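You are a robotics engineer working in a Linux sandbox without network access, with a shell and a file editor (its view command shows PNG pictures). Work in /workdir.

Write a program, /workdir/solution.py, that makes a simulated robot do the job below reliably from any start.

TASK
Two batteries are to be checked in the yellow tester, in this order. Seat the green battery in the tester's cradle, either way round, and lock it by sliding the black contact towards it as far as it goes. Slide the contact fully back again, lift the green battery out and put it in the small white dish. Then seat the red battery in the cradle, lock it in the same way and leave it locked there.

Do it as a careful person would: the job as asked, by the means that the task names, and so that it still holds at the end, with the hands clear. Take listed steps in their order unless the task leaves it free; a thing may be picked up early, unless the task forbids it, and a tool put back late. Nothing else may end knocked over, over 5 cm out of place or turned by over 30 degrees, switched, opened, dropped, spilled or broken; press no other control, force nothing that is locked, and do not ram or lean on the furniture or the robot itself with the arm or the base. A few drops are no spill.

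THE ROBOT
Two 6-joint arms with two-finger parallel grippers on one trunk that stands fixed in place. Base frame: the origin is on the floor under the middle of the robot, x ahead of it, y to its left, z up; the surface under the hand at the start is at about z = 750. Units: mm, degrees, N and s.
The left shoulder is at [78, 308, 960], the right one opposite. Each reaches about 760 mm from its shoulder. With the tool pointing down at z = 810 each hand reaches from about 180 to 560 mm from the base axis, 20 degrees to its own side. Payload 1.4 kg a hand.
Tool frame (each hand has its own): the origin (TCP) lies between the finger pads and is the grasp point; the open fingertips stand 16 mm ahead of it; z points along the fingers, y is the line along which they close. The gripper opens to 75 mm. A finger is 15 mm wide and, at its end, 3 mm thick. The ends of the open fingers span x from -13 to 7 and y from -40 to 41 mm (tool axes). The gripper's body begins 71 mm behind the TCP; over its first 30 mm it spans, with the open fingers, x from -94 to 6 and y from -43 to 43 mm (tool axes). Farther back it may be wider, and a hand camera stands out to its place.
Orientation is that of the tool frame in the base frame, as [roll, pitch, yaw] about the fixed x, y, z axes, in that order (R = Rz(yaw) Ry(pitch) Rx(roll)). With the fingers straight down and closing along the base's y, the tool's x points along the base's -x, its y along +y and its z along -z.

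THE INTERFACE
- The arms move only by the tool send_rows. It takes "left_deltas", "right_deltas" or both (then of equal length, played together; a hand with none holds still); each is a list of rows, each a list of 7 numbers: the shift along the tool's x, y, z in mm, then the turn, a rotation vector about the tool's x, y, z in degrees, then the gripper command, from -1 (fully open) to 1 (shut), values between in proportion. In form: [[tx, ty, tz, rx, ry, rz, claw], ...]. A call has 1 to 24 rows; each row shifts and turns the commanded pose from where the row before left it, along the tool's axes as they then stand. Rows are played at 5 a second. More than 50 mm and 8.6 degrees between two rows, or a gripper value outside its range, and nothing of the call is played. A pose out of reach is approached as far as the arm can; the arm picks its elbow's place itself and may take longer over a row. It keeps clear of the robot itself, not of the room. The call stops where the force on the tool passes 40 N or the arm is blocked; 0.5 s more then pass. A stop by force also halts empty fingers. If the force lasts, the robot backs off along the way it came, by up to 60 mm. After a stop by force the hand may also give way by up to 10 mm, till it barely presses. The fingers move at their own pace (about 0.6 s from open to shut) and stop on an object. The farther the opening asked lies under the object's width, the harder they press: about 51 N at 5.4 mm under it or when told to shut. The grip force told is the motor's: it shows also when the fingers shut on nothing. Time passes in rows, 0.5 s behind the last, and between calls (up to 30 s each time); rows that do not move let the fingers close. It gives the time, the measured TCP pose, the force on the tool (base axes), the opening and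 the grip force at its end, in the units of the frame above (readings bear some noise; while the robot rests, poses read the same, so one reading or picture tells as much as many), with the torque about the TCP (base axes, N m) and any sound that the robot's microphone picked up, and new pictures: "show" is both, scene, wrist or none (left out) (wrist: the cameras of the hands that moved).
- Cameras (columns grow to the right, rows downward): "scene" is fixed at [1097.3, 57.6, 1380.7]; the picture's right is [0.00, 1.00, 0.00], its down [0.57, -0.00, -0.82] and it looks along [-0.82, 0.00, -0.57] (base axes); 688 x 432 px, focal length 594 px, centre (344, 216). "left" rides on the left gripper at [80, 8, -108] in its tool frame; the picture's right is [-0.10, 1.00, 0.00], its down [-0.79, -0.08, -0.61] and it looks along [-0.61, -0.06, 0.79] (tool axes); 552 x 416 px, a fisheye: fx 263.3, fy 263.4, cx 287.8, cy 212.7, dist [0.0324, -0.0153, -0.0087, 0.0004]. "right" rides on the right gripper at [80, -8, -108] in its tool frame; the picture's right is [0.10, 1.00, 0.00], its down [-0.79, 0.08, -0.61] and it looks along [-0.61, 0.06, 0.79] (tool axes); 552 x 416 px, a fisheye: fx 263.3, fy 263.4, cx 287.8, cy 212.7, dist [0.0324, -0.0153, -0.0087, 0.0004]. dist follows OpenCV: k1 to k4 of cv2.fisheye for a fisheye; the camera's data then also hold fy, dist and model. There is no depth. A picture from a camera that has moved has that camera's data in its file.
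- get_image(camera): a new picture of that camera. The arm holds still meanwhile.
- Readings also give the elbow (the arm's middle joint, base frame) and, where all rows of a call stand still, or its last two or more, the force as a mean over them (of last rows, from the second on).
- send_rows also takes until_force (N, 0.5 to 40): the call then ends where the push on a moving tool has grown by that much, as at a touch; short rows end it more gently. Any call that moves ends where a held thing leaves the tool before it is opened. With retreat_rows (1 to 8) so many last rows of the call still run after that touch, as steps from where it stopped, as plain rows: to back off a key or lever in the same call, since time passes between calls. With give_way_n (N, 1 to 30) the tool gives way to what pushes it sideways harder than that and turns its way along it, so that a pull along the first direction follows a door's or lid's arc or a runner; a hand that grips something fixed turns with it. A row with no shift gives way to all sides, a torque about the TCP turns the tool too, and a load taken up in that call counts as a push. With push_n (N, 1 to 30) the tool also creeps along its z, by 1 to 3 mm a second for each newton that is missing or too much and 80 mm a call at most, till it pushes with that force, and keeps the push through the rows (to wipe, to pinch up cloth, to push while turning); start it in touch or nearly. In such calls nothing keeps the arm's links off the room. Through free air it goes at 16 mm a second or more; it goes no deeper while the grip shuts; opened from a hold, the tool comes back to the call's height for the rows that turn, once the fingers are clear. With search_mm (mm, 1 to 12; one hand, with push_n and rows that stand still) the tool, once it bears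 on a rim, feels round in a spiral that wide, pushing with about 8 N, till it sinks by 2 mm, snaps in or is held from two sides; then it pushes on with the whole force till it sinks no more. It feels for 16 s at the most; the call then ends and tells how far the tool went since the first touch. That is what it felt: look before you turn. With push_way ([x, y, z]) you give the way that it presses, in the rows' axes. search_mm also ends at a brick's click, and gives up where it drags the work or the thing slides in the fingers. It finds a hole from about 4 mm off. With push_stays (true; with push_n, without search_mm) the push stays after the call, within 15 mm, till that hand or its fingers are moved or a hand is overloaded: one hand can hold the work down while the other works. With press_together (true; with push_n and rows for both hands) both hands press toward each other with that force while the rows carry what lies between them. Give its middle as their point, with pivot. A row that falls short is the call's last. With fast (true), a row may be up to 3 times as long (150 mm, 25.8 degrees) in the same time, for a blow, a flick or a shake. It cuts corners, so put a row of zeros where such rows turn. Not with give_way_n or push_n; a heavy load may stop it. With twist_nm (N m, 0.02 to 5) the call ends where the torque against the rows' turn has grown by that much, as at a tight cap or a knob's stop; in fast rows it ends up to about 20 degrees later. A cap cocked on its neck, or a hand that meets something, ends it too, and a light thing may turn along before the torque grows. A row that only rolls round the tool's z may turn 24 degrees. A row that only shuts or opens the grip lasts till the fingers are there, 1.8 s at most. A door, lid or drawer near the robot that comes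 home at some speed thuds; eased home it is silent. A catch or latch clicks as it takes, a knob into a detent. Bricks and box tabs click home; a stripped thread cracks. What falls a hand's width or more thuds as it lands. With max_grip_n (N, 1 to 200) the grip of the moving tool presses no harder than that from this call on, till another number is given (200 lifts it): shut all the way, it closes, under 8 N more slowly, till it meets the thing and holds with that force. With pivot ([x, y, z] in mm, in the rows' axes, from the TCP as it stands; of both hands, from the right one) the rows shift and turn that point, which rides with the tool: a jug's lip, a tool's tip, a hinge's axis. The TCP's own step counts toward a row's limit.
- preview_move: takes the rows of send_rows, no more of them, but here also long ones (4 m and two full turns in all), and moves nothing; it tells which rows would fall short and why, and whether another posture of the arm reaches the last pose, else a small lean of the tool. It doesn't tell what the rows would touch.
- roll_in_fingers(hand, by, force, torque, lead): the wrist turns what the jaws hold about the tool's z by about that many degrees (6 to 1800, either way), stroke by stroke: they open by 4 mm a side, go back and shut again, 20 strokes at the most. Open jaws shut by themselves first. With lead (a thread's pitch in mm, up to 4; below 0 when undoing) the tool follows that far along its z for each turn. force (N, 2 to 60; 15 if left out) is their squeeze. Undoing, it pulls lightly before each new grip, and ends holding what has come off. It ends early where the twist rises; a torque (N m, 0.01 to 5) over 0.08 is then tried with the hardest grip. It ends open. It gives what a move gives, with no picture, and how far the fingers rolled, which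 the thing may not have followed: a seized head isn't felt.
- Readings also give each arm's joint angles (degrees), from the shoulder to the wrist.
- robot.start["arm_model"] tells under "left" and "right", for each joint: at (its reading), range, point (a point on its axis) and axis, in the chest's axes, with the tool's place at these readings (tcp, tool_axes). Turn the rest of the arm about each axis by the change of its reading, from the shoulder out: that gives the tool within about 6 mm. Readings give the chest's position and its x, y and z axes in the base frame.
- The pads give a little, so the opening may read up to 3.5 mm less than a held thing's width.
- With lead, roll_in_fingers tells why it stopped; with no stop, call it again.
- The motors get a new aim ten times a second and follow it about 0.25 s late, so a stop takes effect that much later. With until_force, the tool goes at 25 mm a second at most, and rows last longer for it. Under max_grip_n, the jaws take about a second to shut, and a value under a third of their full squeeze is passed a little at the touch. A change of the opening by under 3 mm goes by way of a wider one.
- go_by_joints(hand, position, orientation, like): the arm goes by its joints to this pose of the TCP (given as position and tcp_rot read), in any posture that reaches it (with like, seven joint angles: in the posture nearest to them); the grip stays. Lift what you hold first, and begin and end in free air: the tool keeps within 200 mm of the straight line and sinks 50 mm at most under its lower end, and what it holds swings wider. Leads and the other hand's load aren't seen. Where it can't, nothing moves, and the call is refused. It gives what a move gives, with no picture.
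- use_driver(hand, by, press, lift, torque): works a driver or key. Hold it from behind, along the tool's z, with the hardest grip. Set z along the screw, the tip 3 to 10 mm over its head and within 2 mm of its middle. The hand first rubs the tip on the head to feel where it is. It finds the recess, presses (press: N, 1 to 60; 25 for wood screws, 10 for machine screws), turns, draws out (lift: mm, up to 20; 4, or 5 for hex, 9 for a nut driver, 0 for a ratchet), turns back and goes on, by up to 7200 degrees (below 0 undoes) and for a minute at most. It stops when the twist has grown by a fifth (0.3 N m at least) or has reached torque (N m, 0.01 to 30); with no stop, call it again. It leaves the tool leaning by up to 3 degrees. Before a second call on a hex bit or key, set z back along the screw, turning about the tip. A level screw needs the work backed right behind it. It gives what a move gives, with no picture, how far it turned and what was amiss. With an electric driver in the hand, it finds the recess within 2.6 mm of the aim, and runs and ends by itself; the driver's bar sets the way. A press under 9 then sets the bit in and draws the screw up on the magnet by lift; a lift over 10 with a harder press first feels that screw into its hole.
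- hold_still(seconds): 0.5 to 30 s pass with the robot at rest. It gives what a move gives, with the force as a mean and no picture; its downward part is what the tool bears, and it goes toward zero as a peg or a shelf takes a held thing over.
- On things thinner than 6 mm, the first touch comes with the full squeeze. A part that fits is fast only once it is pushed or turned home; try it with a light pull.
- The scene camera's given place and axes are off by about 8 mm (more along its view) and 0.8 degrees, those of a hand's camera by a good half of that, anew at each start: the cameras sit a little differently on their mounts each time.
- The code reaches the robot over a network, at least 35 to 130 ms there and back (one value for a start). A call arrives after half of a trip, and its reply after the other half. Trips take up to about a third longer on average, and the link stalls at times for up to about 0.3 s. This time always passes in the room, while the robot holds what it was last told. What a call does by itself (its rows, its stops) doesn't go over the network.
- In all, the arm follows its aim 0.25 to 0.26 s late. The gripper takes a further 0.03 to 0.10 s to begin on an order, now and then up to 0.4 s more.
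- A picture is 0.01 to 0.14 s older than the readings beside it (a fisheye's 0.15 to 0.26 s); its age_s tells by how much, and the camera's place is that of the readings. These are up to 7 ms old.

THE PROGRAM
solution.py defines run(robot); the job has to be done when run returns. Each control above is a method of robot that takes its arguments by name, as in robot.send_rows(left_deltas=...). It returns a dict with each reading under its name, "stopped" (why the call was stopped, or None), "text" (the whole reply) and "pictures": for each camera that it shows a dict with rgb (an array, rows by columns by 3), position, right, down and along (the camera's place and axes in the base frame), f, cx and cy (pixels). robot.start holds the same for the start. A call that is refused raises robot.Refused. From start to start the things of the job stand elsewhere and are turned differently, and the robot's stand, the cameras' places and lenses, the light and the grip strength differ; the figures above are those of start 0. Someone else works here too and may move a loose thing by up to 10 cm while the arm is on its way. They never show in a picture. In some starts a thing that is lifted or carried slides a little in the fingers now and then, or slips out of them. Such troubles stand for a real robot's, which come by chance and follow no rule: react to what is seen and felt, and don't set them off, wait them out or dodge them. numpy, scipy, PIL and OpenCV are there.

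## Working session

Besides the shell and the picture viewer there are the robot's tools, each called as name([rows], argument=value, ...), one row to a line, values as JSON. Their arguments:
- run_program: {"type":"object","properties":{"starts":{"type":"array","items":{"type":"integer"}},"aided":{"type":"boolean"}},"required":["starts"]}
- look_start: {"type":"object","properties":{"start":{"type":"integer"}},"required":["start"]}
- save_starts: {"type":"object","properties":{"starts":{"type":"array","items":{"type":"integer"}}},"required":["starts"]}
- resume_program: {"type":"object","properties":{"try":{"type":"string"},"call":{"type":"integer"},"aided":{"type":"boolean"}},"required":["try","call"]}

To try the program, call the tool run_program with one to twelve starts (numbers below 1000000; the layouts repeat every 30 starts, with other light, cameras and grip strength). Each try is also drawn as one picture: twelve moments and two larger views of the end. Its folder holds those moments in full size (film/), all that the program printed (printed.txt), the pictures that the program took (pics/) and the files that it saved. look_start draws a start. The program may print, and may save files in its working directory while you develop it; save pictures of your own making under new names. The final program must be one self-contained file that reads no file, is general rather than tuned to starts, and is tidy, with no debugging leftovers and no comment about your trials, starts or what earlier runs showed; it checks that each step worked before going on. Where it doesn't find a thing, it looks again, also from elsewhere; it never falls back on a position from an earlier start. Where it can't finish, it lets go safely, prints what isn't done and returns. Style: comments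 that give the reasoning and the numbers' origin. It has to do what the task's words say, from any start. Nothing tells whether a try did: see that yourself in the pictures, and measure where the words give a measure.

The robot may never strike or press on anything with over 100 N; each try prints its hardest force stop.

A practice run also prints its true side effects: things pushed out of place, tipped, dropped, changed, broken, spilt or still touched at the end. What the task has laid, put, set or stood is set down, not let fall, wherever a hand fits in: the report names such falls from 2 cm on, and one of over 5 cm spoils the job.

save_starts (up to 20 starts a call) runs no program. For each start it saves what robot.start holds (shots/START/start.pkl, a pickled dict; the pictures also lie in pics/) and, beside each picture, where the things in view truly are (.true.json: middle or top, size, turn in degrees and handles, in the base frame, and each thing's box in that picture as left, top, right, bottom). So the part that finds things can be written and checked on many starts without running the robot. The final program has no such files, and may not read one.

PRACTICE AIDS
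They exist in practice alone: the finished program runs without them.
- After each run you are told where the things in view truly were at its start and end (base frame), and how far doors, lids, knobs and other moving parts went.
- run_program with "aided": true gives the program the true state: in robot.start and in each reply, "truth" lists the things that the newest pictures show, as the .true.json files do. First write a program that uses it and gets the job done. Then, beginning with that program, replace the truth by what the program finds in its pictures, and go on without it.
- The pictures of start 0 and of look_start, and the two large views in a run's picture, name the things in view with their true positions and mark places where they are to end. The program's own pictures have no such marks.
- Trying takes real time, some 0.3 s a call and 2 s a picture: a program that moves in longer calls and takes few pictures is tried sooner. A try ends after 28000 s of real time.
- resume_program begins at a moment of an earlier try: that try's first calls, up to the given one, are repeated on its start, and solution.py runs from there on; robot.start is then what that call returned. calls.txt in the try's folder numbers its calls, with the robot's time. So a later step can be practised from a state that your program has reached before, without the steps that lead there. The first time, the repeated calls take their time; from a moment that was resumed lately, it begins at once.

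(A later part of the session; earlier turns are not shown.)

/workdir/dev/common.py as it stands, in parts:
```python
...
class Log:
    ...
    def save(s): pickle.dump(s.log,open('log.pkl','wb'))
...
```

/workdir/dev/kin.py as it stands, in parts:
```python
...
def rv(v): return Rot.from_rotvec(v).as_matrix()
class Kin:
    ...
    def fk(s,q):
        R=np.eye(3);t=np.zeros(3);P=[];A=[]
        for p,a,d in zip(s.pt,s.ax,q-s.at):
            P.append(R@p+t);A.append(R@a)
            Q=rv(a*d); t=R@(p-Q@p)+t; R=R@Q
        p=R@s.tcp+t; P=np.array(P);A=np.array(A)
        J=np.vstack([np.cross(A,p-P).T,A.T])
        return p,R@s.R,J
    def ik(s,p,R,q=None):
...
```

```bash
cd /workdir; ls runs/003_start0 runs/003_start0/pics | head -70 | tr '\n' ' '; head -c 7500 runs/003_start0/printed.txt | sed 's/ None$//; s/w 75.0 0.[01]//'; python3 -c "
import pickle
L=pickle.load(open('runs/003_start0/log.pkl','rb'))
for i,(n,k,o) in enumerate(L):
    if n=='send_rows' and i>68: print(i,o['text'].split('left_position')[0][:300].replace('\n',' '),'|',o['text'].split('chest axes')[-1][60:400])
"
```

```text
runs/003_start0: calls.txt film film.png log.pkl pics printed.txt solution.py  runs/003_start0/pics: 000_left.json 000_left.png 000_right.json 000_right.png 000_scene.json 000_scene.png 006_right.json 006_right.png 010_right.json 010_right.png 013_right.json 013_right.png 015_right.json 015_right.png 017_right.json 017_right.png 062_right.json 062_right.png 064_right.json 064_right.png 067_right.json 067_right.png 069_right.json 069_right.png 072_right.json 072_right.png 074_right.json 074_right.png 076_right.json 076_right.png 079_right.json 079_right.png 081_right.json 081_right.png 085_left.json 085_left.png 087_left.json 087_left.png 089_left.json 089_left.png 092_left.json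 092_left.png 094_left.json 094_left.png 096_left.json 096_left.png 099_right.json 099_right.png 100_scene.json 100_scene.png zero right t 0.8 cmd [ 291.1 -161.4  994.9] err [0. 0. 0.] rot [0. 0. 0.] F [0.3, 0.2, 0.0] 
zero right t 1.6 cmd [ 291.1 -161.4  994.9] err [0. 0. 0.] rot [0. 0. 0.] F [0.0, 0.1, 0.4] 
zero right t 2.4 cmd [ 291.1 -161.4  994.9] err [0. 0. 0.] rot [0. 0. 0.] F [-0.6, -0.9, -0.5] 
time_s: 2.4
left_position: [291.4, 421.6, 1017.6]
left_tcp_rot: [179.3, 0.1, -179.9]
left_force: [0.1, 0.0, -0.2]
left_mean force: [0.23, -0.09, 0.07]
left_moment: [0.01, 0.0, -0.01]
left_gripper_width: 75.0
left_gripper_force: 0.0
left_joint angles: [-23.5, 6.5, 0.0, 89.1, 84.0, 90.6, -23.4]
left_elbow: [106.1, 319.9, 1221.9]
right_position: [291.1, -161.4, 994.9]
right_tcp_rot: [179.6, -0.1, -179.8]
right_force: [-0.6, -0.9, -0.5]
right_mean force: [0.03, -0.03, 0.17]
right_moment: [0.01, -0.02, 0.01]
right_gripper_width: 75.0
right_gripper_force: 0.0
right_joint angles: [26.6, 7.8, 0.0, 92.8, 79.3, 89.6, 26.4]
right_elbow: [109.9, -275.0, 1222.1]
right joints allow a turn about the tool's z of: [90.0, -150.0]
chest position: [-0.1, -0.2, 960.1]
chest axes: [[1.0, 0.0, 0.0], [0.0, 1.0, 0.0], [0.0, 0.0, 1.0]]
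dict_keys(['stopped', 'text', 'time_s', 'left_position', 'left_tcp_rot', 'left_force', 'left_mean force', 'left_moment', 'left_gripper_width', 'left_gripper_force', 'left_joint angles', 'left_elbow', 'right_position', 'right_tcp_rot', 'right_force', 'right_mean force', 'right_moment', 'right_gripper_width', 'right_gripper_force', 'right_joint angles', 'right_elbow', "right joints allow a turn about the tool's z of", 'chest position', 'chest axes', 'truth', 'pictures'])
above right t 6.0 cmd [421. -47. 880.] err [-2.4 -2.4  4. ] rot [ 0.   0.1 -0.5] F [-5.0, -4.8, -0.2] 
taken dict_keys(['stopped', 'text', 'taken', 'truth', 'pictures'])
zero right t 6.9 cmd [421. -47. 880.] err [-2.4 -2.3  4. ] rot [ 0.   0.1 -0.5] F [-3.8, -3.6, -0.8] 
zero right t 7.7 cmd [421. -47. 880.] err [-2.4 -2.3  4. ] rot [ 0.   0.1 -0.5] F [-5.4, -3.7, -0.4] w 75.0 0.2
w right t 9.9 cmd [421. -47. 880.] err [-1.8 -1.9  4.1] rot [ 0.1  0.1 -0.5] F [-3.7, -3.0, 0.3] w 49.9 0.0
w right t 11.8 cmd [421. -47. 880.] err [-1.3 -1.5  3.9] rot [ 0.2 -0.1 -0.5] F [-2.3, -2.4, 0.1] w 29.9 0.0
w right t 13.6 cmd [421. -47. 880.] err [-1.3 -1.1  3.9] rot [ 0.3 -0.2 -0.4] F [0.0, -0.9, 1.2] w 15.0 0.0
w right t 15.5 cmd [421. -47. 880.] err [-1.2 -1.   4. ] rot [ 0.1 -0.3 -0.4] F [-2.3, -2.4, -0.6] w 0.0 38.9
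 right t 17.6 cmd [421. -47. 880.] err [0.3 0.1 2.5] rot [ 0.2 -0.2 -0.1] F [2.2, 1.8, 0.6] 
[1, 0, 0] right t 18.4 cmd [423. -47. 880.] err [-1.3 -0.4  2.6] rot [ 0.2 -0.2 -0.1] F [-4.7, -3.9, -0.8] 
[1, 0, 0] right t 19.2 cmd [425. -47. 880.] err [-1.4  0.2  4. ] rot [ 0.3 -0.4 -0.1] F [-5.1, -5.4, -0.9] 
[1, 0, 0] right t 20.0 cmd [427. -47. 880.] err [-1.7  0.6  3.7] rot [ 0.3 -0.4 -0. ] F [-6.6, -4.4, -1.3] 
[1, 0, 0] right t 20.8 cmd [429. -47. 880.] err [-1.7  1.3  2.9] rot [ 0.3 -0.4  0.1] F [-5.6, -2.9, -1.8] 
[1, 0, 0] right t 21.6 cmd [431. -47. 880.] err [-1.4  0.8  2.7] rot [ 0.3 -0.4 -0. ] F [-9.8, -7.6, -2.7] w 75.0 0.2
[1, 0, 0] right t 22.4 cmd [433. -47. 880.] err [-1.3  1.3  2.7] rot [ 0.3 -0.4 -0. ] F [-5.9, -4.5, -0.1] 
[-1, 0, 0] right t 23.1 cmd [431. -47. 880.] err [0.3 1.5 2.3] rot [ 0.3 -0.4 -0. ] F [3.3, 2.6, 1.5] w 75.0 0.2
[-1, 0, 0] right t 23.9 cmd [429. -47. 880.] err [-0.2 -0.2 -1.1] rot [-0.1  0.1  0.1] F [3.6, 3.8, 0.3] 
[-1, 0, 0] right t 24.7 cmd [427. -47. 880.] err [-0.6 -0.9 -3.7] rot [-0.4  0.5  0.2] F [4.7, 3.4, 0.9] 
[-1, 0, 0] right t 25.5 cmd [425. -47. 880.] err [-0.6 -1.5 -5.7] rot [-0.5  0.7  0.2] F [8.3, 6.6, 0.2] 
[-1, 0, 0] right t 26.3 cmd [423. -47. 880.] err [-0.5 -2.1 -5.1] rot [-0.6  0.7  0.3] F [6.0, 4.0, 1.3] 
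[-1, 0, 0] right t 27.1 cmd [421. -47. 880.] err [-0.3 -2.3 -5.9] rot [-0.6  0.7  0.3] F [5.2, 4.0, 0.8] 
[0, 1, 0] right t 27.9 cmd [421. -45. 880.] err [-1.2 -3.1 -6. ] rot [-0.6  0.7  0.3] F [1.4, 0.5, -1.2] 
[0, 1, 0] right t 28.7 cmd [421. -43. 880.] err [-0.6 -2.6 -3.8] rot [-0.3  0.4  0.3] F [-2.1, -2.7, -2.1] 
[0, 1, 0] right t 29.5 cmd [421. -41. 880.] err [-0.3 -2.2 -1.5] rot [-0.1  0.1  0.3] F [-2.4, -2.6, -1.4] 
[0, 1, 0] right t 30.3 cmd [421. -39. 880.] err [-0.7 -1.4  0.8] rot [ 0.1 -0.1  0.3] F [-3.3, -3.2, -0.9] 
[0, 1, 0] right t 31.1 cmd [421. -37. 880.] err [ 0.3 -1.4  3.4] rot [ 0.4 -0.4  0.3] F [-1.6, -2.8, -1.1] w 75.0 0.2
[0, 1, 0] right t 31.9 cmd [421. -35. 880.] err [ 0.9 -2.4  3. ] rot [ 0.3 -0.4  0.3] F [-6.3, -5.3, -1.5] 
[0, -1, 0] right t 32.7 cmd [421. -37. 880.] err [ 1.1 -0.6  3.1] rot [ 0.4 -0.4  0.3] F [-3.3, -3.3, -0.6] 
[0, -1, 0] right t 33.5 cmd [421. -39. 880.] err [0.9 1.3 3. ] rot [ 0.3 -0.4  0.3] F [0.9, 1.3, 0.8] 
[0, -1, 0] right t 34.2 cmd [421. -41. 880.] err [0.  0.5 0.5] rot [ 0.  -0.   0.1] F [4.7, 4.7, 0.9] 
[0, -1, 0] right t 35.0 cmd [421. -43. 880.] err [-1.1  1.2 -1.3] rot [-0.2  0.2  0.1] F [3.3, 3.1, -0.1] 
[0, -1, 0] right t 35.8 cmd [421. -45. 880.] err [-1.7  1.6 -3. ] rot [-0.4  0.5  0.1] F [5.6, 4.4, 0.7] 
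[0, -1, 0] right t 36.6 cmd [421. -47. 880.] err [-1.7  1.1 -6. ] rot [-0.6  0.7  0.1] F [5.3, 4.9, -0.5] 
[0, 0, -1] right t 37.4 cmd [421. -47. 878.] err [-2.   1.2 -5.7] rot [-0.6  0.7  0.1] F [4.1, 4.3, -0.8] 
[0, 0, -1] right t 38.2 cmd [421. -47. 876.] err [-2.   0.6 -5.7] rot [-0.5  0.7  0.1] F [7.0, 7.7, 0.2] 
[0, 0, -1] right t 39.0 cmd [421. -47. 874.] err [-2.   0.9 -4.7] rot [-0.5  0.7  0.1] F [4.3, 3.9, 1.0] 
[0, 0, -1] right t 39.8 cmd [421. -47. 872.] err [-1.8  0.8 -3.8] rot [-0.5  0.6  0.1] F [7.1, 7.0, 0.3] 
[0, 0, -1] right t 40.6 cmd [421. -47. 870.] err [-1.5  1.  -3.2] rot [-0.4  0.5  0.1] F [6.6, 5.7, 0.4] 
[0, 0, -1] right t 41.4 cmd [421. -47. 868.] err [-1.9  0.8 -3.2] rot [-0.4  0.5  0.1] F [3.0, 3.9, 0.7] 
[0, 0, 1] right t 42.2 cmd [421. -47. 870.] err [-2.9 -0.2 -6.2] rot [-0.6  0.7  0.1] F [-2.9, -1.1, -1.1] 
[0, 0, 1] right t 43.0 cmd [421. -47. 872.] err [-2.3  0.1 -6.9] rot [-0.5  0.6  0.1] F [6.1, 5.1, 0.2] 
[0, 0, 1] right t 43.8 cmd [421. -47. 874.] err [-2.7 -0.2 -8.4] rot [-0.6  0.7  0.1] F [3.4, 3.7, -1.4] 
[0, 0, 1] right t 44.5 cmd [421. -47. 876.] err [-2.4  0.2 -7.5] rot [-0.6  0.7  0.1] F [-0.6, -0.6, -3.2] 
[0, 0, 1] right t 45.3 cmd [421. -47. 878.] err [-2.   0.1 -8.2] rot [-0.6  0.7  0.1] F [-0.8, -0.1, -1.2] 
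[0, 0, 1] right t 46.1 cmd [421. -47. 880.] err [-1.3  0.8 -6.9] rot [-0.5  0.6  0.1] F [3.2, 3.7, -1.7] 
view right t 47.5 cmd [421. -47. 820.] err [2.2 2.7 6.5] rot [ 0.6 -0.7  0.1] F [-0.6, 0.7, 1.8] 
view right t 49.2 cmd [421. -47. 820.] err [-0.5 -0.3 -4.7] rot [-0.7  0.6  0. ] F [4.0, 2.1, -0.6] 
view right t 50.5 cmd [421. -77. 820.] err [-0.9 -1.2 -4.1] rot [-0.9  0.6 -0.1] F [4.2, 3.9, 0.1] 
view right t 52.2 cmd [441. -10. 820.] err [2.6 1.2 5.6] rot [ 0.9 -0.4  0.2] F [-3.4, -3.4, 0.5] 
view right t 55.9 cmd [440. -50. 820.] err [-3.  -0.8 -6.69 time_s: 65.0  | 
71 time_s: 66.9  | 
72 time_s: 71.5  | 
74 time_s: 73.0  | 
76 time_s: 74.0  | 
78 time_s: 77.7  | 
80 time_s: 79.0  | 
82 time_s: 81.3  | 
84 time_s: 85.4  | 
```

```bash
cd /workdir; python3 -c "
import pickle
L=pickle.load(open('runs/003_start0/log.pkl','rb'))
for i in (69,76): print(L[i][2]['text'], L[i][2]['stopped'], len(list(L[i][1].values())[0]))
print([k for k in L[76][2]])
"; sed -n '78,92p' runs/003_start0/calls.txt | cut -c1-200
cat > dev/mont.py <<'E'
import sys
from PIL import Image
out,cols,sc=sys.argv[1],int(sys.argv[2]),float(sys.argv[3]);fs=sys.argv[4:]
w,h=int(552*sc),int(416*sc)
im=Image.new('RGB',(w*cols,h*((len(fs)+cols-1)//cols)))
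for k,f in enumerate(fs): im.paste(Image.open(f).resize((w,h),Image.LANCZOS),(w*(k%cols),h*(k//cols)))
im.save(out)
E
cd runs/003_start0/pics; python3 /workdir/dev/mont.py /workdir/pics/m1.png 4 1 0{06,13,17,62,64,67,69,72,74,76,79}_right.png 0{85,87,92,94}_left.png 100_scene.png
```

```text
time_s: 65.0
left_position: [291.5, 421.6, 1017.7]
left_tcp_rot: [179.3, 0.1, -179.9]
left_force: [-0.5, -0.2, -0.8]
left_moment: [-0.01, 0.0, 0.0]
left_gripper_width: 75.0
left_gripper_force: 0.1
left_joint angles: [-23.5, 6.5, 0.0, 89.1, 84.0, 90.6, -23.4]
left_elbow: [106.1, 319.9, 1221.9]
right_position: [442.6, -34.2, 834.2]
right_tcp_rot: [-178.2, -9.3, 157.5]
right_force: [1.5, 0.3, -0.1]
right_moment: [-0.03, -0.04, -0.01]
right_gripper_width: 75.0
right_gripper_force: 0.1
right_joint angles: [28.5, 70.6, 0.0, 29.4, 87.3, 84.0, 50.4]
right_elbow: [295.9, -172.0, 1048.0]
right hand out of reach, approached as far as the arm can: row 5 (row 5: joint 4 at its end (1 is at the shoulder); short by 3.0 mm and 3.0 degrees)
right joints allow a turn about the tool's z of: [60.0, 0.0]
chest position: [-0.1, -0.2, 960.1]
chest axes: [[1.0, 0.0, 0.0], [0.0, 1.0, 0.0], [0.0, 0.0, 1.0]] None 10
time_s: 74.0
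left_position: [422.5, -53.0, 824.5]
left_tcp_rot: [179.7, 17.6, 89.8]
left_force: [0.5, -0.5, 0.5]
left_moment: [-0.04, 0.07, -0.02]
left_gripper_width: 75.0
left_gripper_force: 0.0
left_joint angles: [43.6, 54.6, 0.0, 59.3, 53.6, 77.5, -45.2]
left_elbow: [229.9, 138.0, 1113.0]
left hand out of reach, approached as far as the arm can: row 1 (row 1: the arm would meet the other arm; short by 4.0 mm and 2.0 degrees)
right_position: [353.2, -171.5, 878.8]
right_tcp_rot: [-176.5, 9.1, 158.3]
right_force: [-0.7, -0.4, -2.1]
right_moment: [-0.03, -0.02, -0.01]
right_gripper_width: 75.0
right_gripper_force: 0.1
right_joint angles: [22.8, 17.2, 0.0, 107.1, 51.6, 98.9, 44.4]
right_elbow: [150.0, -261.9, 1212.0]
left joints allow a turn about the tool's z of: [0.0, -170.0]
chest position: [-0.1, -0.2, 960.1]
chest axes: [[1.0, 0.0, 0.0], [0.0, 1.0, 0.0], [0.0, 0.0, 1.0]] None 4
['stopped', 'text', 'time_s', 'left_position', 'left_tcp_rot', 'left_force', 'left_moment', 'left_gripper_width', 'left_gripper_force', 'left_joint angles', 'left_elbow', 'left hand out of reach, approached as far as the arm can', 'right_position', 'right_tcp_rot', 'right_force', 'right_moment', 'right_gripper_width', 'right_gripper_force', 'right_joint angles', 'right_elbow', "left joints allow a turn about the tool's z of", 'chest position', 'chest axes', 'truth', 'pictures']
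78 77.7 s send_rows
79 77.8 s get_image
80 79.0 s send_rows
81 79.1 s get_image
82 81.3 s send_rows
83 81.4 s get_image
84 85.4 s send_rows
85 85.5 s get_image
86 85.5 s get_image
```

View /workdir/pics/m1.png

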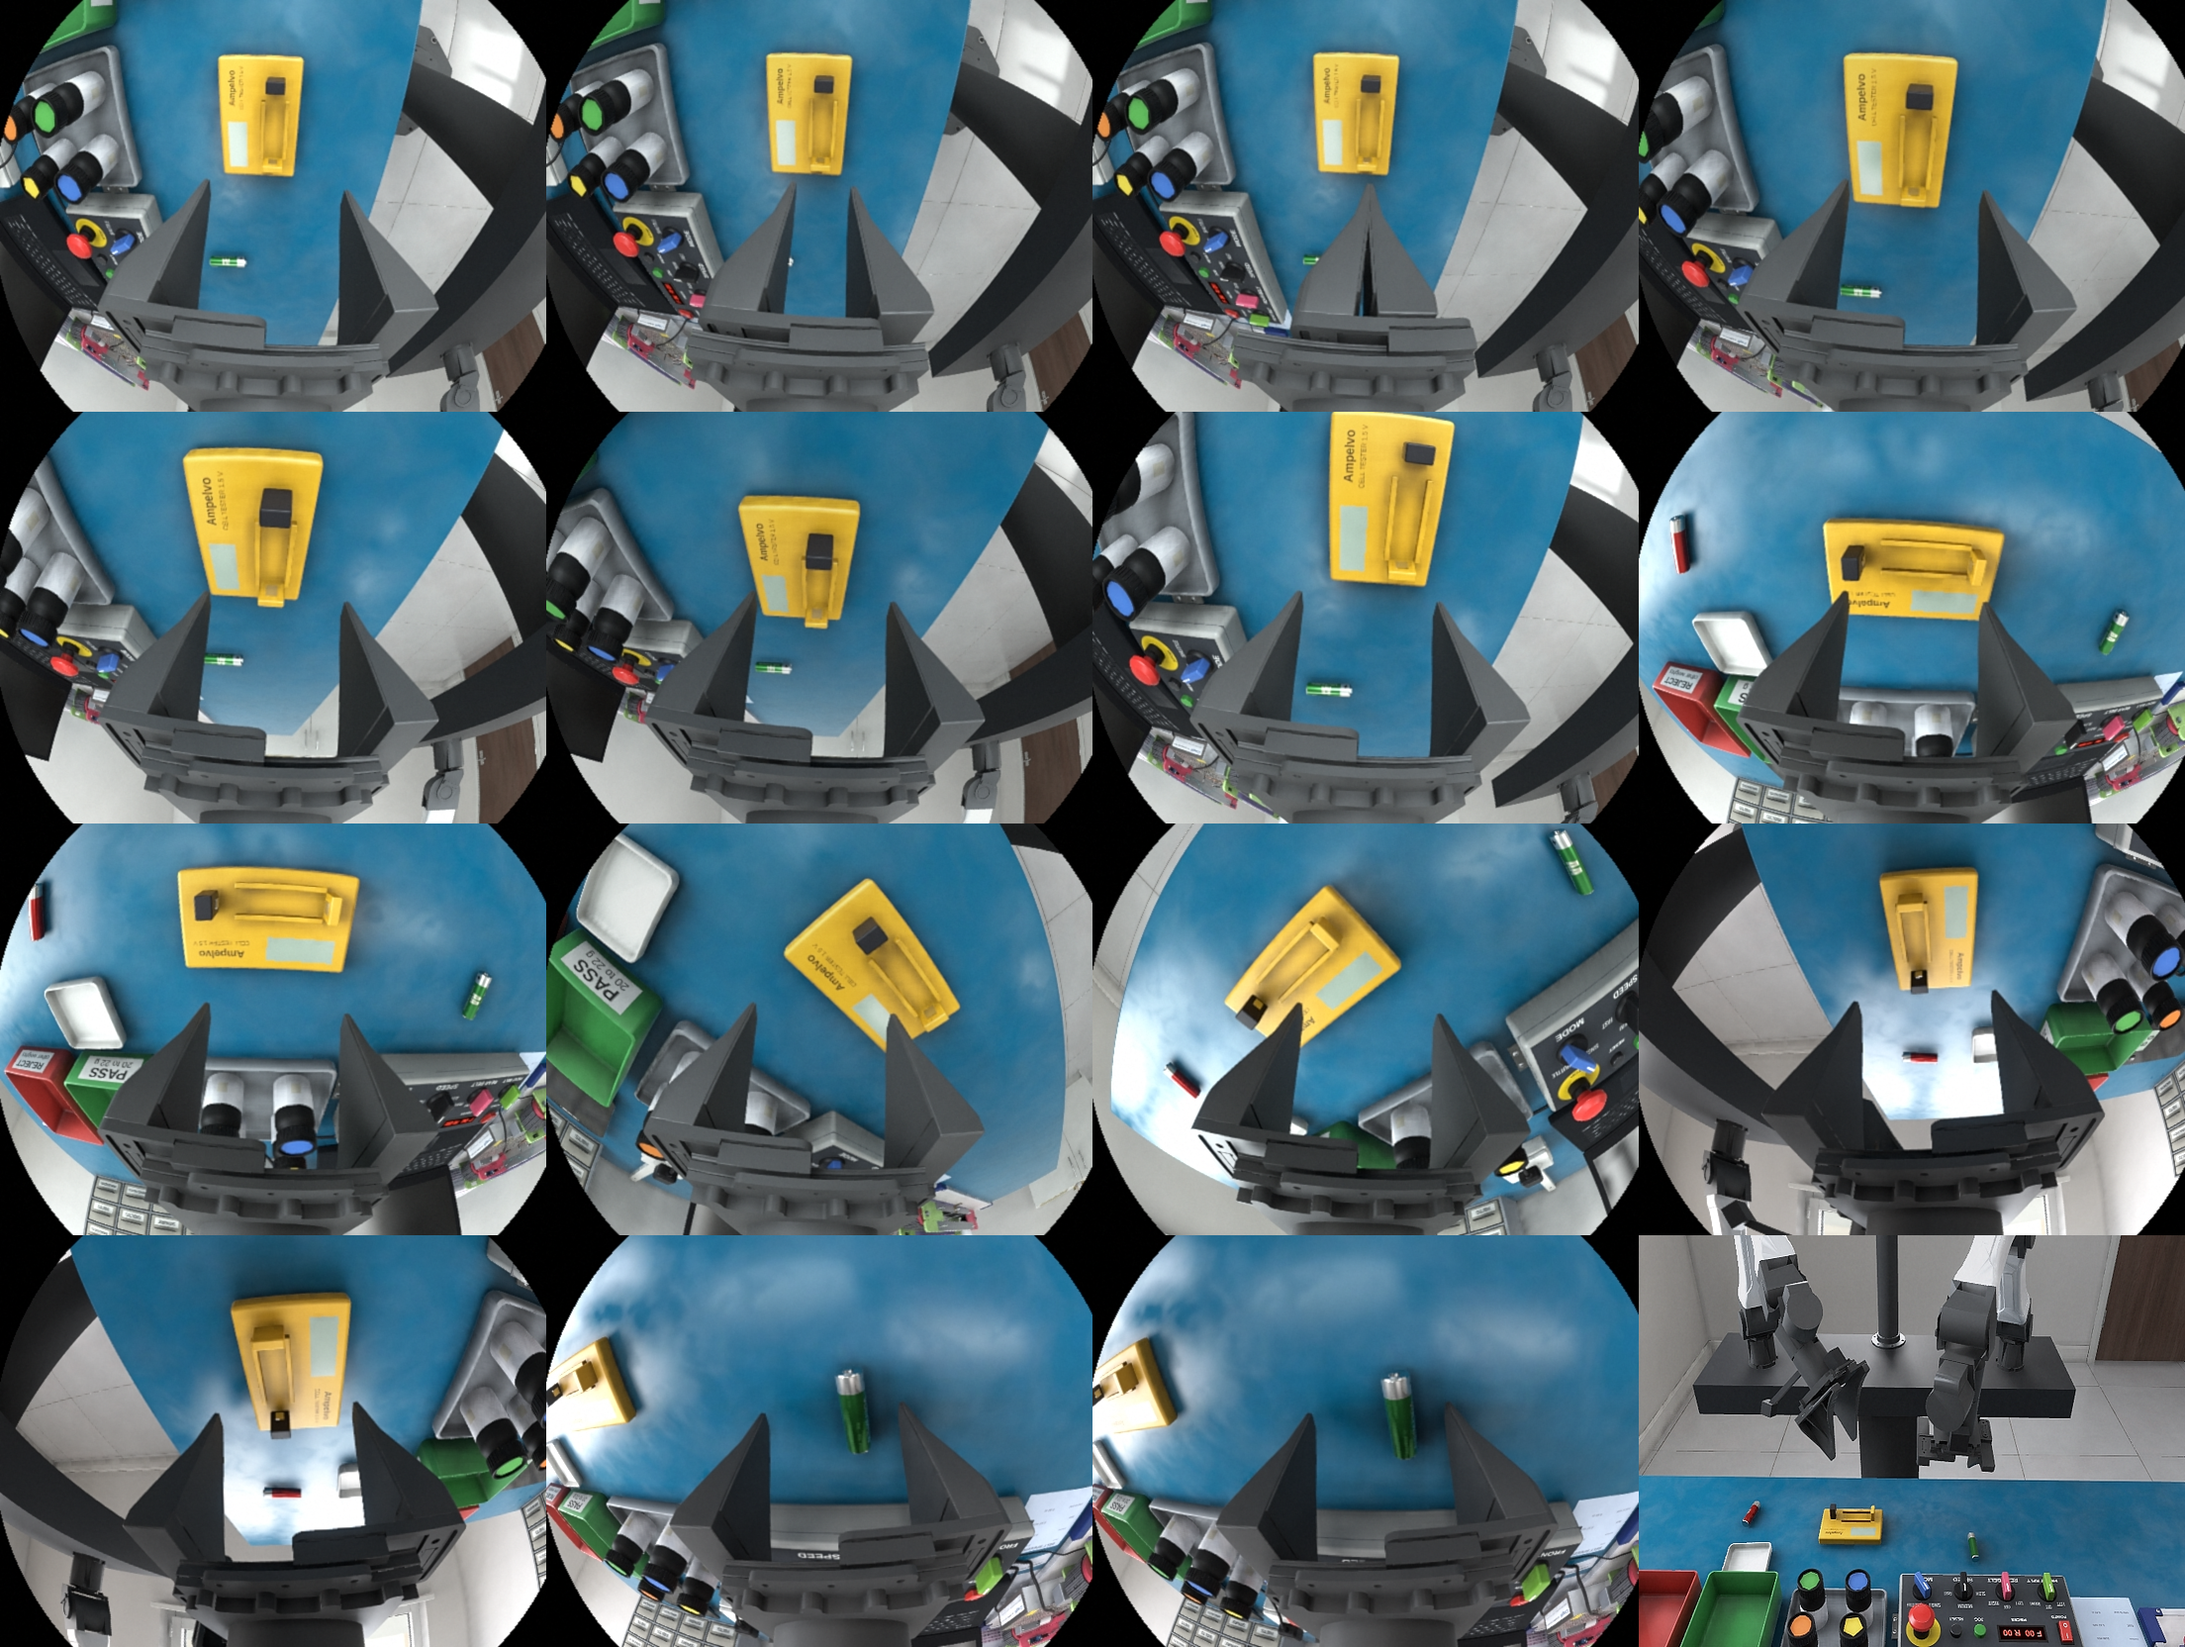

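```bash
cd /workdir; cat > dev/a1.py <<'E'
import pickle,sys; sys.path.insert(0,'dev')
from kin import *
np.set_printoptions(precision=2,suppress=True,linewidth=200)
L=pickle.load(open('runs/003_start0/log.pkl','rb'))
s=L[0][2];k=Kin(s,'right')
def pose(o,h='right'): return np.array(o[h+'_position']),Rot.from_euler('xyz',o[h+'_tcp_rot'],degrees=True).as_matrix()
cp,cR=pose(s);qc=k.at.copy();qm0=qc.copy()
for i,(n,a,o) in enumerate(L[:69]):
    if n!='send_rows': continue
    for r in a['right_deltas']:
        cp=cp+cR@r[:3];cR=cR@rv(np.radians(r[3:6]))
    qj=np.radians(o['right_joint angles'])[k.idx]
    qn=k.ik(cp,cR,qj);qm=k.ik(*pose(o),qj)
    print(i,'dcmd',np.degrees(qn-qc),'dmeas',np.degrees(qm-qm0),'err',np.degrees(qm-qn), 'fkerr',np.abs(np.degrees(qm-qj)).max().round(2))
    qc=qn;qm0=qm
E
python3 dev/a1.py
```

```text
1 dcmd [-0.01  0.02  0.02 -0.07 -0.01 -0.05] dmeas [-0.01  0.02  0.02 -0.07 -0.01 -0.05] err [0. 0. 0. 0. 0. 0.] fkerr 0.08
2 dcmd [0. 0. 0. 0. 0. 0.] dmeas [0. 0. 0. 0. 0. 0.] err [0. 0. 0. 0. 0. 0.] fkerr 0.08
3 dcmd [0. 0. 0. 0. 0. 0.] dmeas [0. 0. 0. 0. 0. 0.] err [0. 0. 0. 0. 0. 0.] fkerr 0.08
4 dcmd [ 12.88  40.07 -33.2   -6.78   0.4  -76.92] dmeas [ 12.79  39.18 -32.53  -6.48   0.34 -76.51] err [-0.1  -0.9   0.67  0.3  -0.06  0.4 ] fkerr 0.09
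6 dcmd [0. 0. 0. 0. 0. 0.] dmeas [ 0.01  0.02 -0.03  0.01 -0.    0.01] err [-0.09 -0.88  0.64  0.32 -0.06  0.41] fkerr 0.12
7 dcmd [-0.  0. -0.  0.  0. -0.] dmeas [-0.  0. -0.  0.  0. -0.] err [-0.08 -0.88  0.64  0.31 -0.06  0.41] fkerr 0.12
8 dcmd [ 0.  0. -0.  0. -0.  0.] dmeas [-0.04  0.13 -0.27  0.08 -0.08 -0.04] err [-0.12 -0.75  0.37  0.39 -0.14  0.38] fkerr 0.19
10 dcmd [-0. -0. -0.  0. -0. -0.] dmeas [ 0.02 -0.08  0.17 -0.31  0.05  0.02] err [-0.1  -0.83  0.54  0.08 -0.09  0.4 ] fkerr 0.05
12 dcmd [-0. -0. -0.  0. -0. -0.] dmeas [ 0.04 -0.12  0.19 -0.21 -0.01 -0.06] err [-0.06 -0.94  0.73 -0.13 -0.1   0.34] fkerr 0.17
14 dcmd [-0. -0.  0. -0.  0.  0.] dmeas [ 0.08  0.11 -0.18  0.12  0.22  0.08] err [ 0.02 -0.84  0.55 -0.01  0.12  0.42] fkerr 0.08
16 dcmd [ 0.    0.01 -0.02  0.01  0.   -0.  ] dmeas [-0.05  0.55 -0.64  0.11 -0.14 -0.34] err [-0.03 -0.3  -0.07  0.09 -0.03  0.07] fkerr 0.16
17 dcmd [-0.16  0.46 -0.82  0.36 -0.   -0.16] dmeas [-0.08 -0.   -0.02  0.02 -0.   -0.08] err [ 0.05 -0.76  0.73 -0.25 -0.03  0.15] fkerr 0.06
18 dcmd [-0.15  0.47 -0.85  0.37 -0.   -0.15] dmeas [-0.07  0.26 -0.8   0.32  0.05 -0.07] err [ 0.13 -0.98  0.78 -0.3   0.02  0.23] fkerr 0.07
19 dcmd [-0.15  0.49 -0.87  0.39 -0.   -0.15] dmeas [-0.09  0.47 -0.77  0.3  -0.   -0.19] err [ 0.19 -0.99  0.88 -0.39  0.02  0.2 ] fkerr 0.06
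20 dcmd [-0.15  0.5  -0.89  0.39 -0.   -0.15] dmeas [-0.08  0.62 -0.92  0.3  -0.   -0.18] err [ 0.26 -0.87  0.85 -0.48  0.02  0.17] fkerr 0.09
21 dcmd [-0.15  0.51 -0.91  0.41  0.   -0.15] dmeas [-0.23  0.49 -0.84  0.34 -0.   -0.13] err [ 0.19 -0.89  0.93 -0.54  0.02  0.19] fkerr 0.09
22 dcmd [-0.15  0.52 -0.94  0.42 -0.   -0.15] dmeas [-0.11  0.63 -1.14  0.51 -0.   -0.11] err [ 0.23 -0.77  0.73 -0.46  0.02  0.23] fkerr 0.13
23 dcmd [ 0.15 -0.51  0.91 -0.41  0.    0.15] dmeas [ 0.05 -0.06  0.2  -0.14  0.    0.05] err [ 0.12 -0.32  0.01 -0.19  0.02  0.12] fkerr 0.24
24 dcmd [ 0.15 -0.5   0.91 -0.41  0.    0.15] dmeas [ 0.03 -0.08  0.99 -0.27 -0.   -0.07] err [ 0.01  0.1   0.09 -0.05  0.02 -0.09] fkerr 0.25
25 dcmd [ 0.15 -0.5   0.9  -0.4  -0.    0.15] dmeas [ 0.12 -0.04  0.72 -0.18 -0.02  0.02] err [-0.03  0.55 -0.08  0.16  0.   -0.23] fkerr 0.22
26 dcmd [ 0.15 -0.49  0.88 -0.39 -0.    0.15] dmeas [ 0.08 -0.28  0.98 -0.48 -0.05  0.08] err [-0.1   0.77  0.02  0.08 -0.05 -0.3 ] fkerr 0.06
27 dcmd [ 0.15 -0.48  0.85 -0.37 -0.    0.15] dmeas [ 0.12 -0.52  0.82 -0.23  0.08  0.02] err [-0.13  0.72 -0.02  0.21  0.03 -0.43] fkerr 0.04
28 dcmd [ 0.16 -0.47  0.84 -0.37 -0.    0.16] dmeas [ 0.12 -0.44  0.98 -0.53 -0.    0.12] err [-0.17  0.75  0.12  0.05  0.03 -0.46] fkerr 0.08
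29 dcmd [ 0.19  0.38 -0.68  0.3  -0.    0.19] dmeas [ 0.18  0.02 -0.02 -0.01 -0.    0.18] err [-0.17  0.4   0.78 -0.25  0.03 -0.47] fkerr 0.11
30 dcmd [ 0.19  0.4  -0.71  0.31  0.    0.19] dmeas [ 0.17  0.03 -0.61  0.16 -0.04  0.17] err [-0.19  0.03  0.87 -0.4  -0.02 -0.49] fkerr 0.05
31 dcmd [ 0.19  0.4  -0.71  0.31  0.    0.19] dmeas [ 0.21  0.03 -0.61  0.22  0.03  0.21] err [-0.16 -0.34  0.97 -0.49  0.01 -0.46] fkerr 0.1
32 dcmd [ 0.19  0.41 -0.73  0.32  0.    0.19] dmeas [ 0.28  0.05 -0.66  0.32 -0.03  0.28] err [-0.06 -0.69  1.04 -0.49 -0.01 -0.36] fkerr 0.05
33 dcmd [ 0.19  0.41 -0.73  0.32  0.    0.19] dmeas [ 0.09  0.05 -0.73  0.26 -0.04  0.1 ] err [-0.15 -1.05  1.05 -0.55 -0.05 -0.45] fkerr 0.08
34 dcmd [ 0.18  0.42 -0.76  0.34  0.    0.18] dmeas [ 0.07  0.44 -0.69  0.31  0.08  0.07] err [-0.27 -1.03  1.12 -0.58  0.02 -0.56] fkerr 0.11
35 dcmd [-0.18 -0.41  0.73 -0.32 -0.   -0.18] dmeas [-0.06 -0.08  0.1  -0.09 -0.08 -0.06] err [-0.14 -0.7   0.49 -0.35 -0.05 -0.44] fkerr 0.06
36 dcmd [-0.19 -0.41  0.74 -0.32 -0.   -0.18] dmeas [0.03 0.02 0.01 0.04 0.08 0.03] err [ 0.08 -0.27 -0.24  0.01  0.03 -0.22] fkerr 0.15
37 dcmd [-0.19 -0.4   0.72 -0.32 -0.   -0.19] dmeas [-0.21 -0.05  0.72 -0.16 -0.03 -0.01] err [ 0.05  0.07 -0.25  0.17  0.   -0.05] fkerr 0.14
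38 dcmd [-0.19 -0.4   0.71 -0.31  0.   -0.19] dmeas [-0.03 -0.12  0.66 -0.26  0.02 -0.03] err [ 0.21  0.35 -0.3   0.23  0.02  0.11] fkerr 0.13
39 dcmd [-0.19 -0.4   0.71 -0.31  0.   -0.19] dmeas [-0.12  0.04  0.36 -0.04 -0.04 -0.11] err [ 0.28  0.78 -0.65  0.5  -0.02  0.19] fkerr 0.22
40 dcmd [-0.19 -0.4   0.7  -0.31  0.   -0.19] dmeas [-0.22 -0.06  0.83 -0.49  0.03 -0.22] err [ 0.25  1.12 -0.52  0.32  0.01  0.15] fkerr 0.09
41 dcmd [ 0.    0.04  0.38 -0.42  0.    0.  ] dmeas [ 0.03 -0.01  0.4  -0.39 -0.    0.03] err [ 0.28  1.07 -0.49  0.35  0.01  0.18] fkerr 0.08
42 dcmd [-0.    0.05  0.37 -0.42 -0.   -0.  ] dmeas [-0.08 -0.14  0.7  -0.62 -0.08 -0.08] err [ 0.2   0.88 -0.17  0.15 -0.06  0.1 ] fkerr 0.1
43 dcmd [-0.    0.05  0.36 -0.41 -0.   -0.  ] dmeas [ 0.03  0.08  0.08 -0.16 -0.    0.03] err [ 0.23  0.91 -0.45  0.4  -0.06  0.13] fkerr 0.21
44 dcmd [ 0.    0.06  0.36 -0.41 -0.    0.  ] dmeas [-0.   -0.04  0.32 -0.36  0.06 -0.  ] err [ 0.22  0.81 -0.49  0.46  0.    0.13] fkerr 0.19
45 dcmd [ 0.    0.06  0.35 -0.41 -0.    0.  ] dmeas [-0.01 -0.03  0.35 -0.46 -0.01 -0.01] err [ 0.21  0.73 -0.49  0.41 -0.01  0.11] fkerr 0.12
46 dcmd [-0.    0.06  0.34 -0.41 -0.   -0.  ] dmeas [ 0.01 -0.06  0.57 -0.51 -0.    0.01] err [ 0.23  0.6  -0.27  0.31 -0.01  0.13] fkerr 0.09
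47 dcmd [-0.   -0.08 -0.32  0.4   0.   -0.  ] dmeas [-0.01 -0.03  0.31 -0.01  0.03 -0.  ] err [ 0.22  0.65  0.37 -0.1   0.01  0.12] fkerr 0.08
48 dcmd [ 0.   -0.06 -0.35  0.41 -0.   -0.  ] dmeas [-0.02 -0.03 -0.26  0.15 -0.01 -0.02] err [ 0.2   0.68  0.45 -0.35  0.    0.1 ] fkerr 0.13
49 dcmd [-0.   -0.06 -0.34  0.41  0.   -0.  ] dmeas [ 0.01  0.01 -0.12  0.25  0.01  0.01] err [ 0.2   0.76  0.67 -0.51  0.02  0.11] fkerr 0.14
50 dcmd [ 0.   -0.04 -0.38  0.42  0.    0.  ] dmeas [ 0.01  0.05 -0.75  0.7  -0.    0.01] err [ 0.22  0.86  0.3  -0.23  0.01  0.12] fkerr 0.2
51 dcmd [ 0.   -0.05 -0.37  0.42 -0.    0.  ] dmeas [-0.04  0.03 -0.36  0.32  0.   -0.04] err [ 0.18  0.94  0.31 -0.32  0.02  0.08] fkerr 0.16
52 dcmd [ 0.   -0.03 -0.39  0.43 -0.    0.  ] dmeas [ 0.01  0.03 -0.82  0.65 -0.01  0.01] err [ 0.18  1.   -0.12 -0.1   0.    0.09] fkerr 0.28
53 dcmd [  0.     2.82   8.75 -11.57  -0.     0.  ] dmeas [ -0.1    1.23   8.33 -11.26  -0.02  -0.1 ] err [ 0.08 -0.59 -0.54  0.21 -0.02 -0.01] fkerr 0.05
55 dcmd [ -6.1  -11.6   19.84 -19.55 -16.6   -4.45] dmeas [ -6.07  -9.99  19.68 -19.24 -16.29  -4.37] err [ 0.11  1.03 -0.7   0.51  0.29  0.06] fkerr 0.07
57 dcmd [-3.45 -2.95  4.96 -0.98 -0.65 -3.54] dmeas [-3.44 -3.11  5.12 -0.93 -0.41 -3.46] err [ 0.12  0.87 -0.54  0.56  0.52  0.15] fkerr 0.06
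59 dcmd [ 11.34  26.87 -48.08  31.49  17.25   9.78] dmeas [ 11.    25.38 -47.76  30.87  16.3    9.23] err [-0.22 -0.62 -0.21 -0.05 -0.42 -0.41] fkerr 0.04
61 dcmd [-10.71  -5.24  10.05  -4.81  -0.01  79.29] dmeas [-10.34  -3.85  10.41  -4.72   0.45  79.35] err [ 0.15  0.77  0.14  0.03  0.03 -0.35] fkerr 0.15
63 dcmd [ -1.68  11.11 -21.53  10.42   0.    -1.68] dmeas [ -1.6    9.89 -22.98  10.98  -0.07  -1.1 ] err [ 0.23 -0.45 -1.31  0.6  -0.04  0.23] fkerr 0.18
65 dcmd [  1.78  -3.19   6.26  -3.07  -0.   -43.22] dmeas [  1.26  -1.44   6.94  -3.23   0.11 -43.13] err [-0.29  1.3  -0.63  0.44  0.07  0.31] fkerr 0.14
67 dcmd [-1.19 -2.74  5.33 -2.59 -0.   88.81] dmeas [-0.95 -2.87  5.45 -2.75 -0.11 88.04] err [-0.05  1.16 -0.5   0.29 -0.04 -0.45] fkerr 0.28
```

```bash
cd /workdir; python3 -c "
from PIL import Image
im=Image.new('RGB',(2000,1500))
P='runs/003_start0/pics/'
for f,b,at in [('064_right',(160,20,360,220),(0,0)),('074_right',(170,20,380,170),(1000,0)),('094_left',(240,110,380,240),(1000,750)),('072_right',(170,95,380,200),(0,1000))]:
    c=Image.open(P+f+'.png').crop(b); im.paste(c.resize((c.width*5,c.height*5),Image.BICUBIC),at)
im.save('pics/m1.png')
"
cat > dev/a2.py <<'E'
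import pickle,sys; sys.path.insert(0,'dev')
from kin import *
np.set_printoptions(precision=2,suppress=True,linewidth=200)
L=pickle.load(open('runs/003_start0/log.pkl','rb'))
s=L[0][2];k=Kin(s,'right')
def pose(o,h='right'): return np.array(o[h+'_position']),Rot.from_euler('xyz',o[h+'_tcp_rot'],degrees=True).as_matrix()
cp,cR=pose(s);E=[];T=[]
for i,(n,a,o) in enumerate(L[:69]):
    if n!='send_rows': continue
    for r in a['right_deltas']:
        cp=cp+cR@r[:3];cR=cR@rv(np.radians(r[3:6]))
    qj=np.radians(o['right_joint angles'])[k.idx]
    qn=k.ik(cp,cR,qj);qm=k.ik(*pose(o),qj)
    J=k.fk(qm)[2];J[:3]/=1000
    E.append(qm-qn);T.append(J.T@np.r_[o['right_force'],o['right_moment']])
E=np.array(E);T=np.array(T)
for j in range(6): print(j,np.polyfit(E[:,j],T[:,j],1),np.corrcoef(E[:,j],T[:,j])[0,1])
E
python3 dev/a2.py
```

```text
0 [62.26 -0.01] 0.5046960634238851
1 [-28.95   0.05] -0.4932998390645642
2 [115.7   -0.47] 0.7255790535309394
3 [-115.3    -0.16] -0.5045858613252733
4 [-6.64 -0.04] -0.12213007602263934
5 [8.96 0.  ] 0.22122361393538512
```

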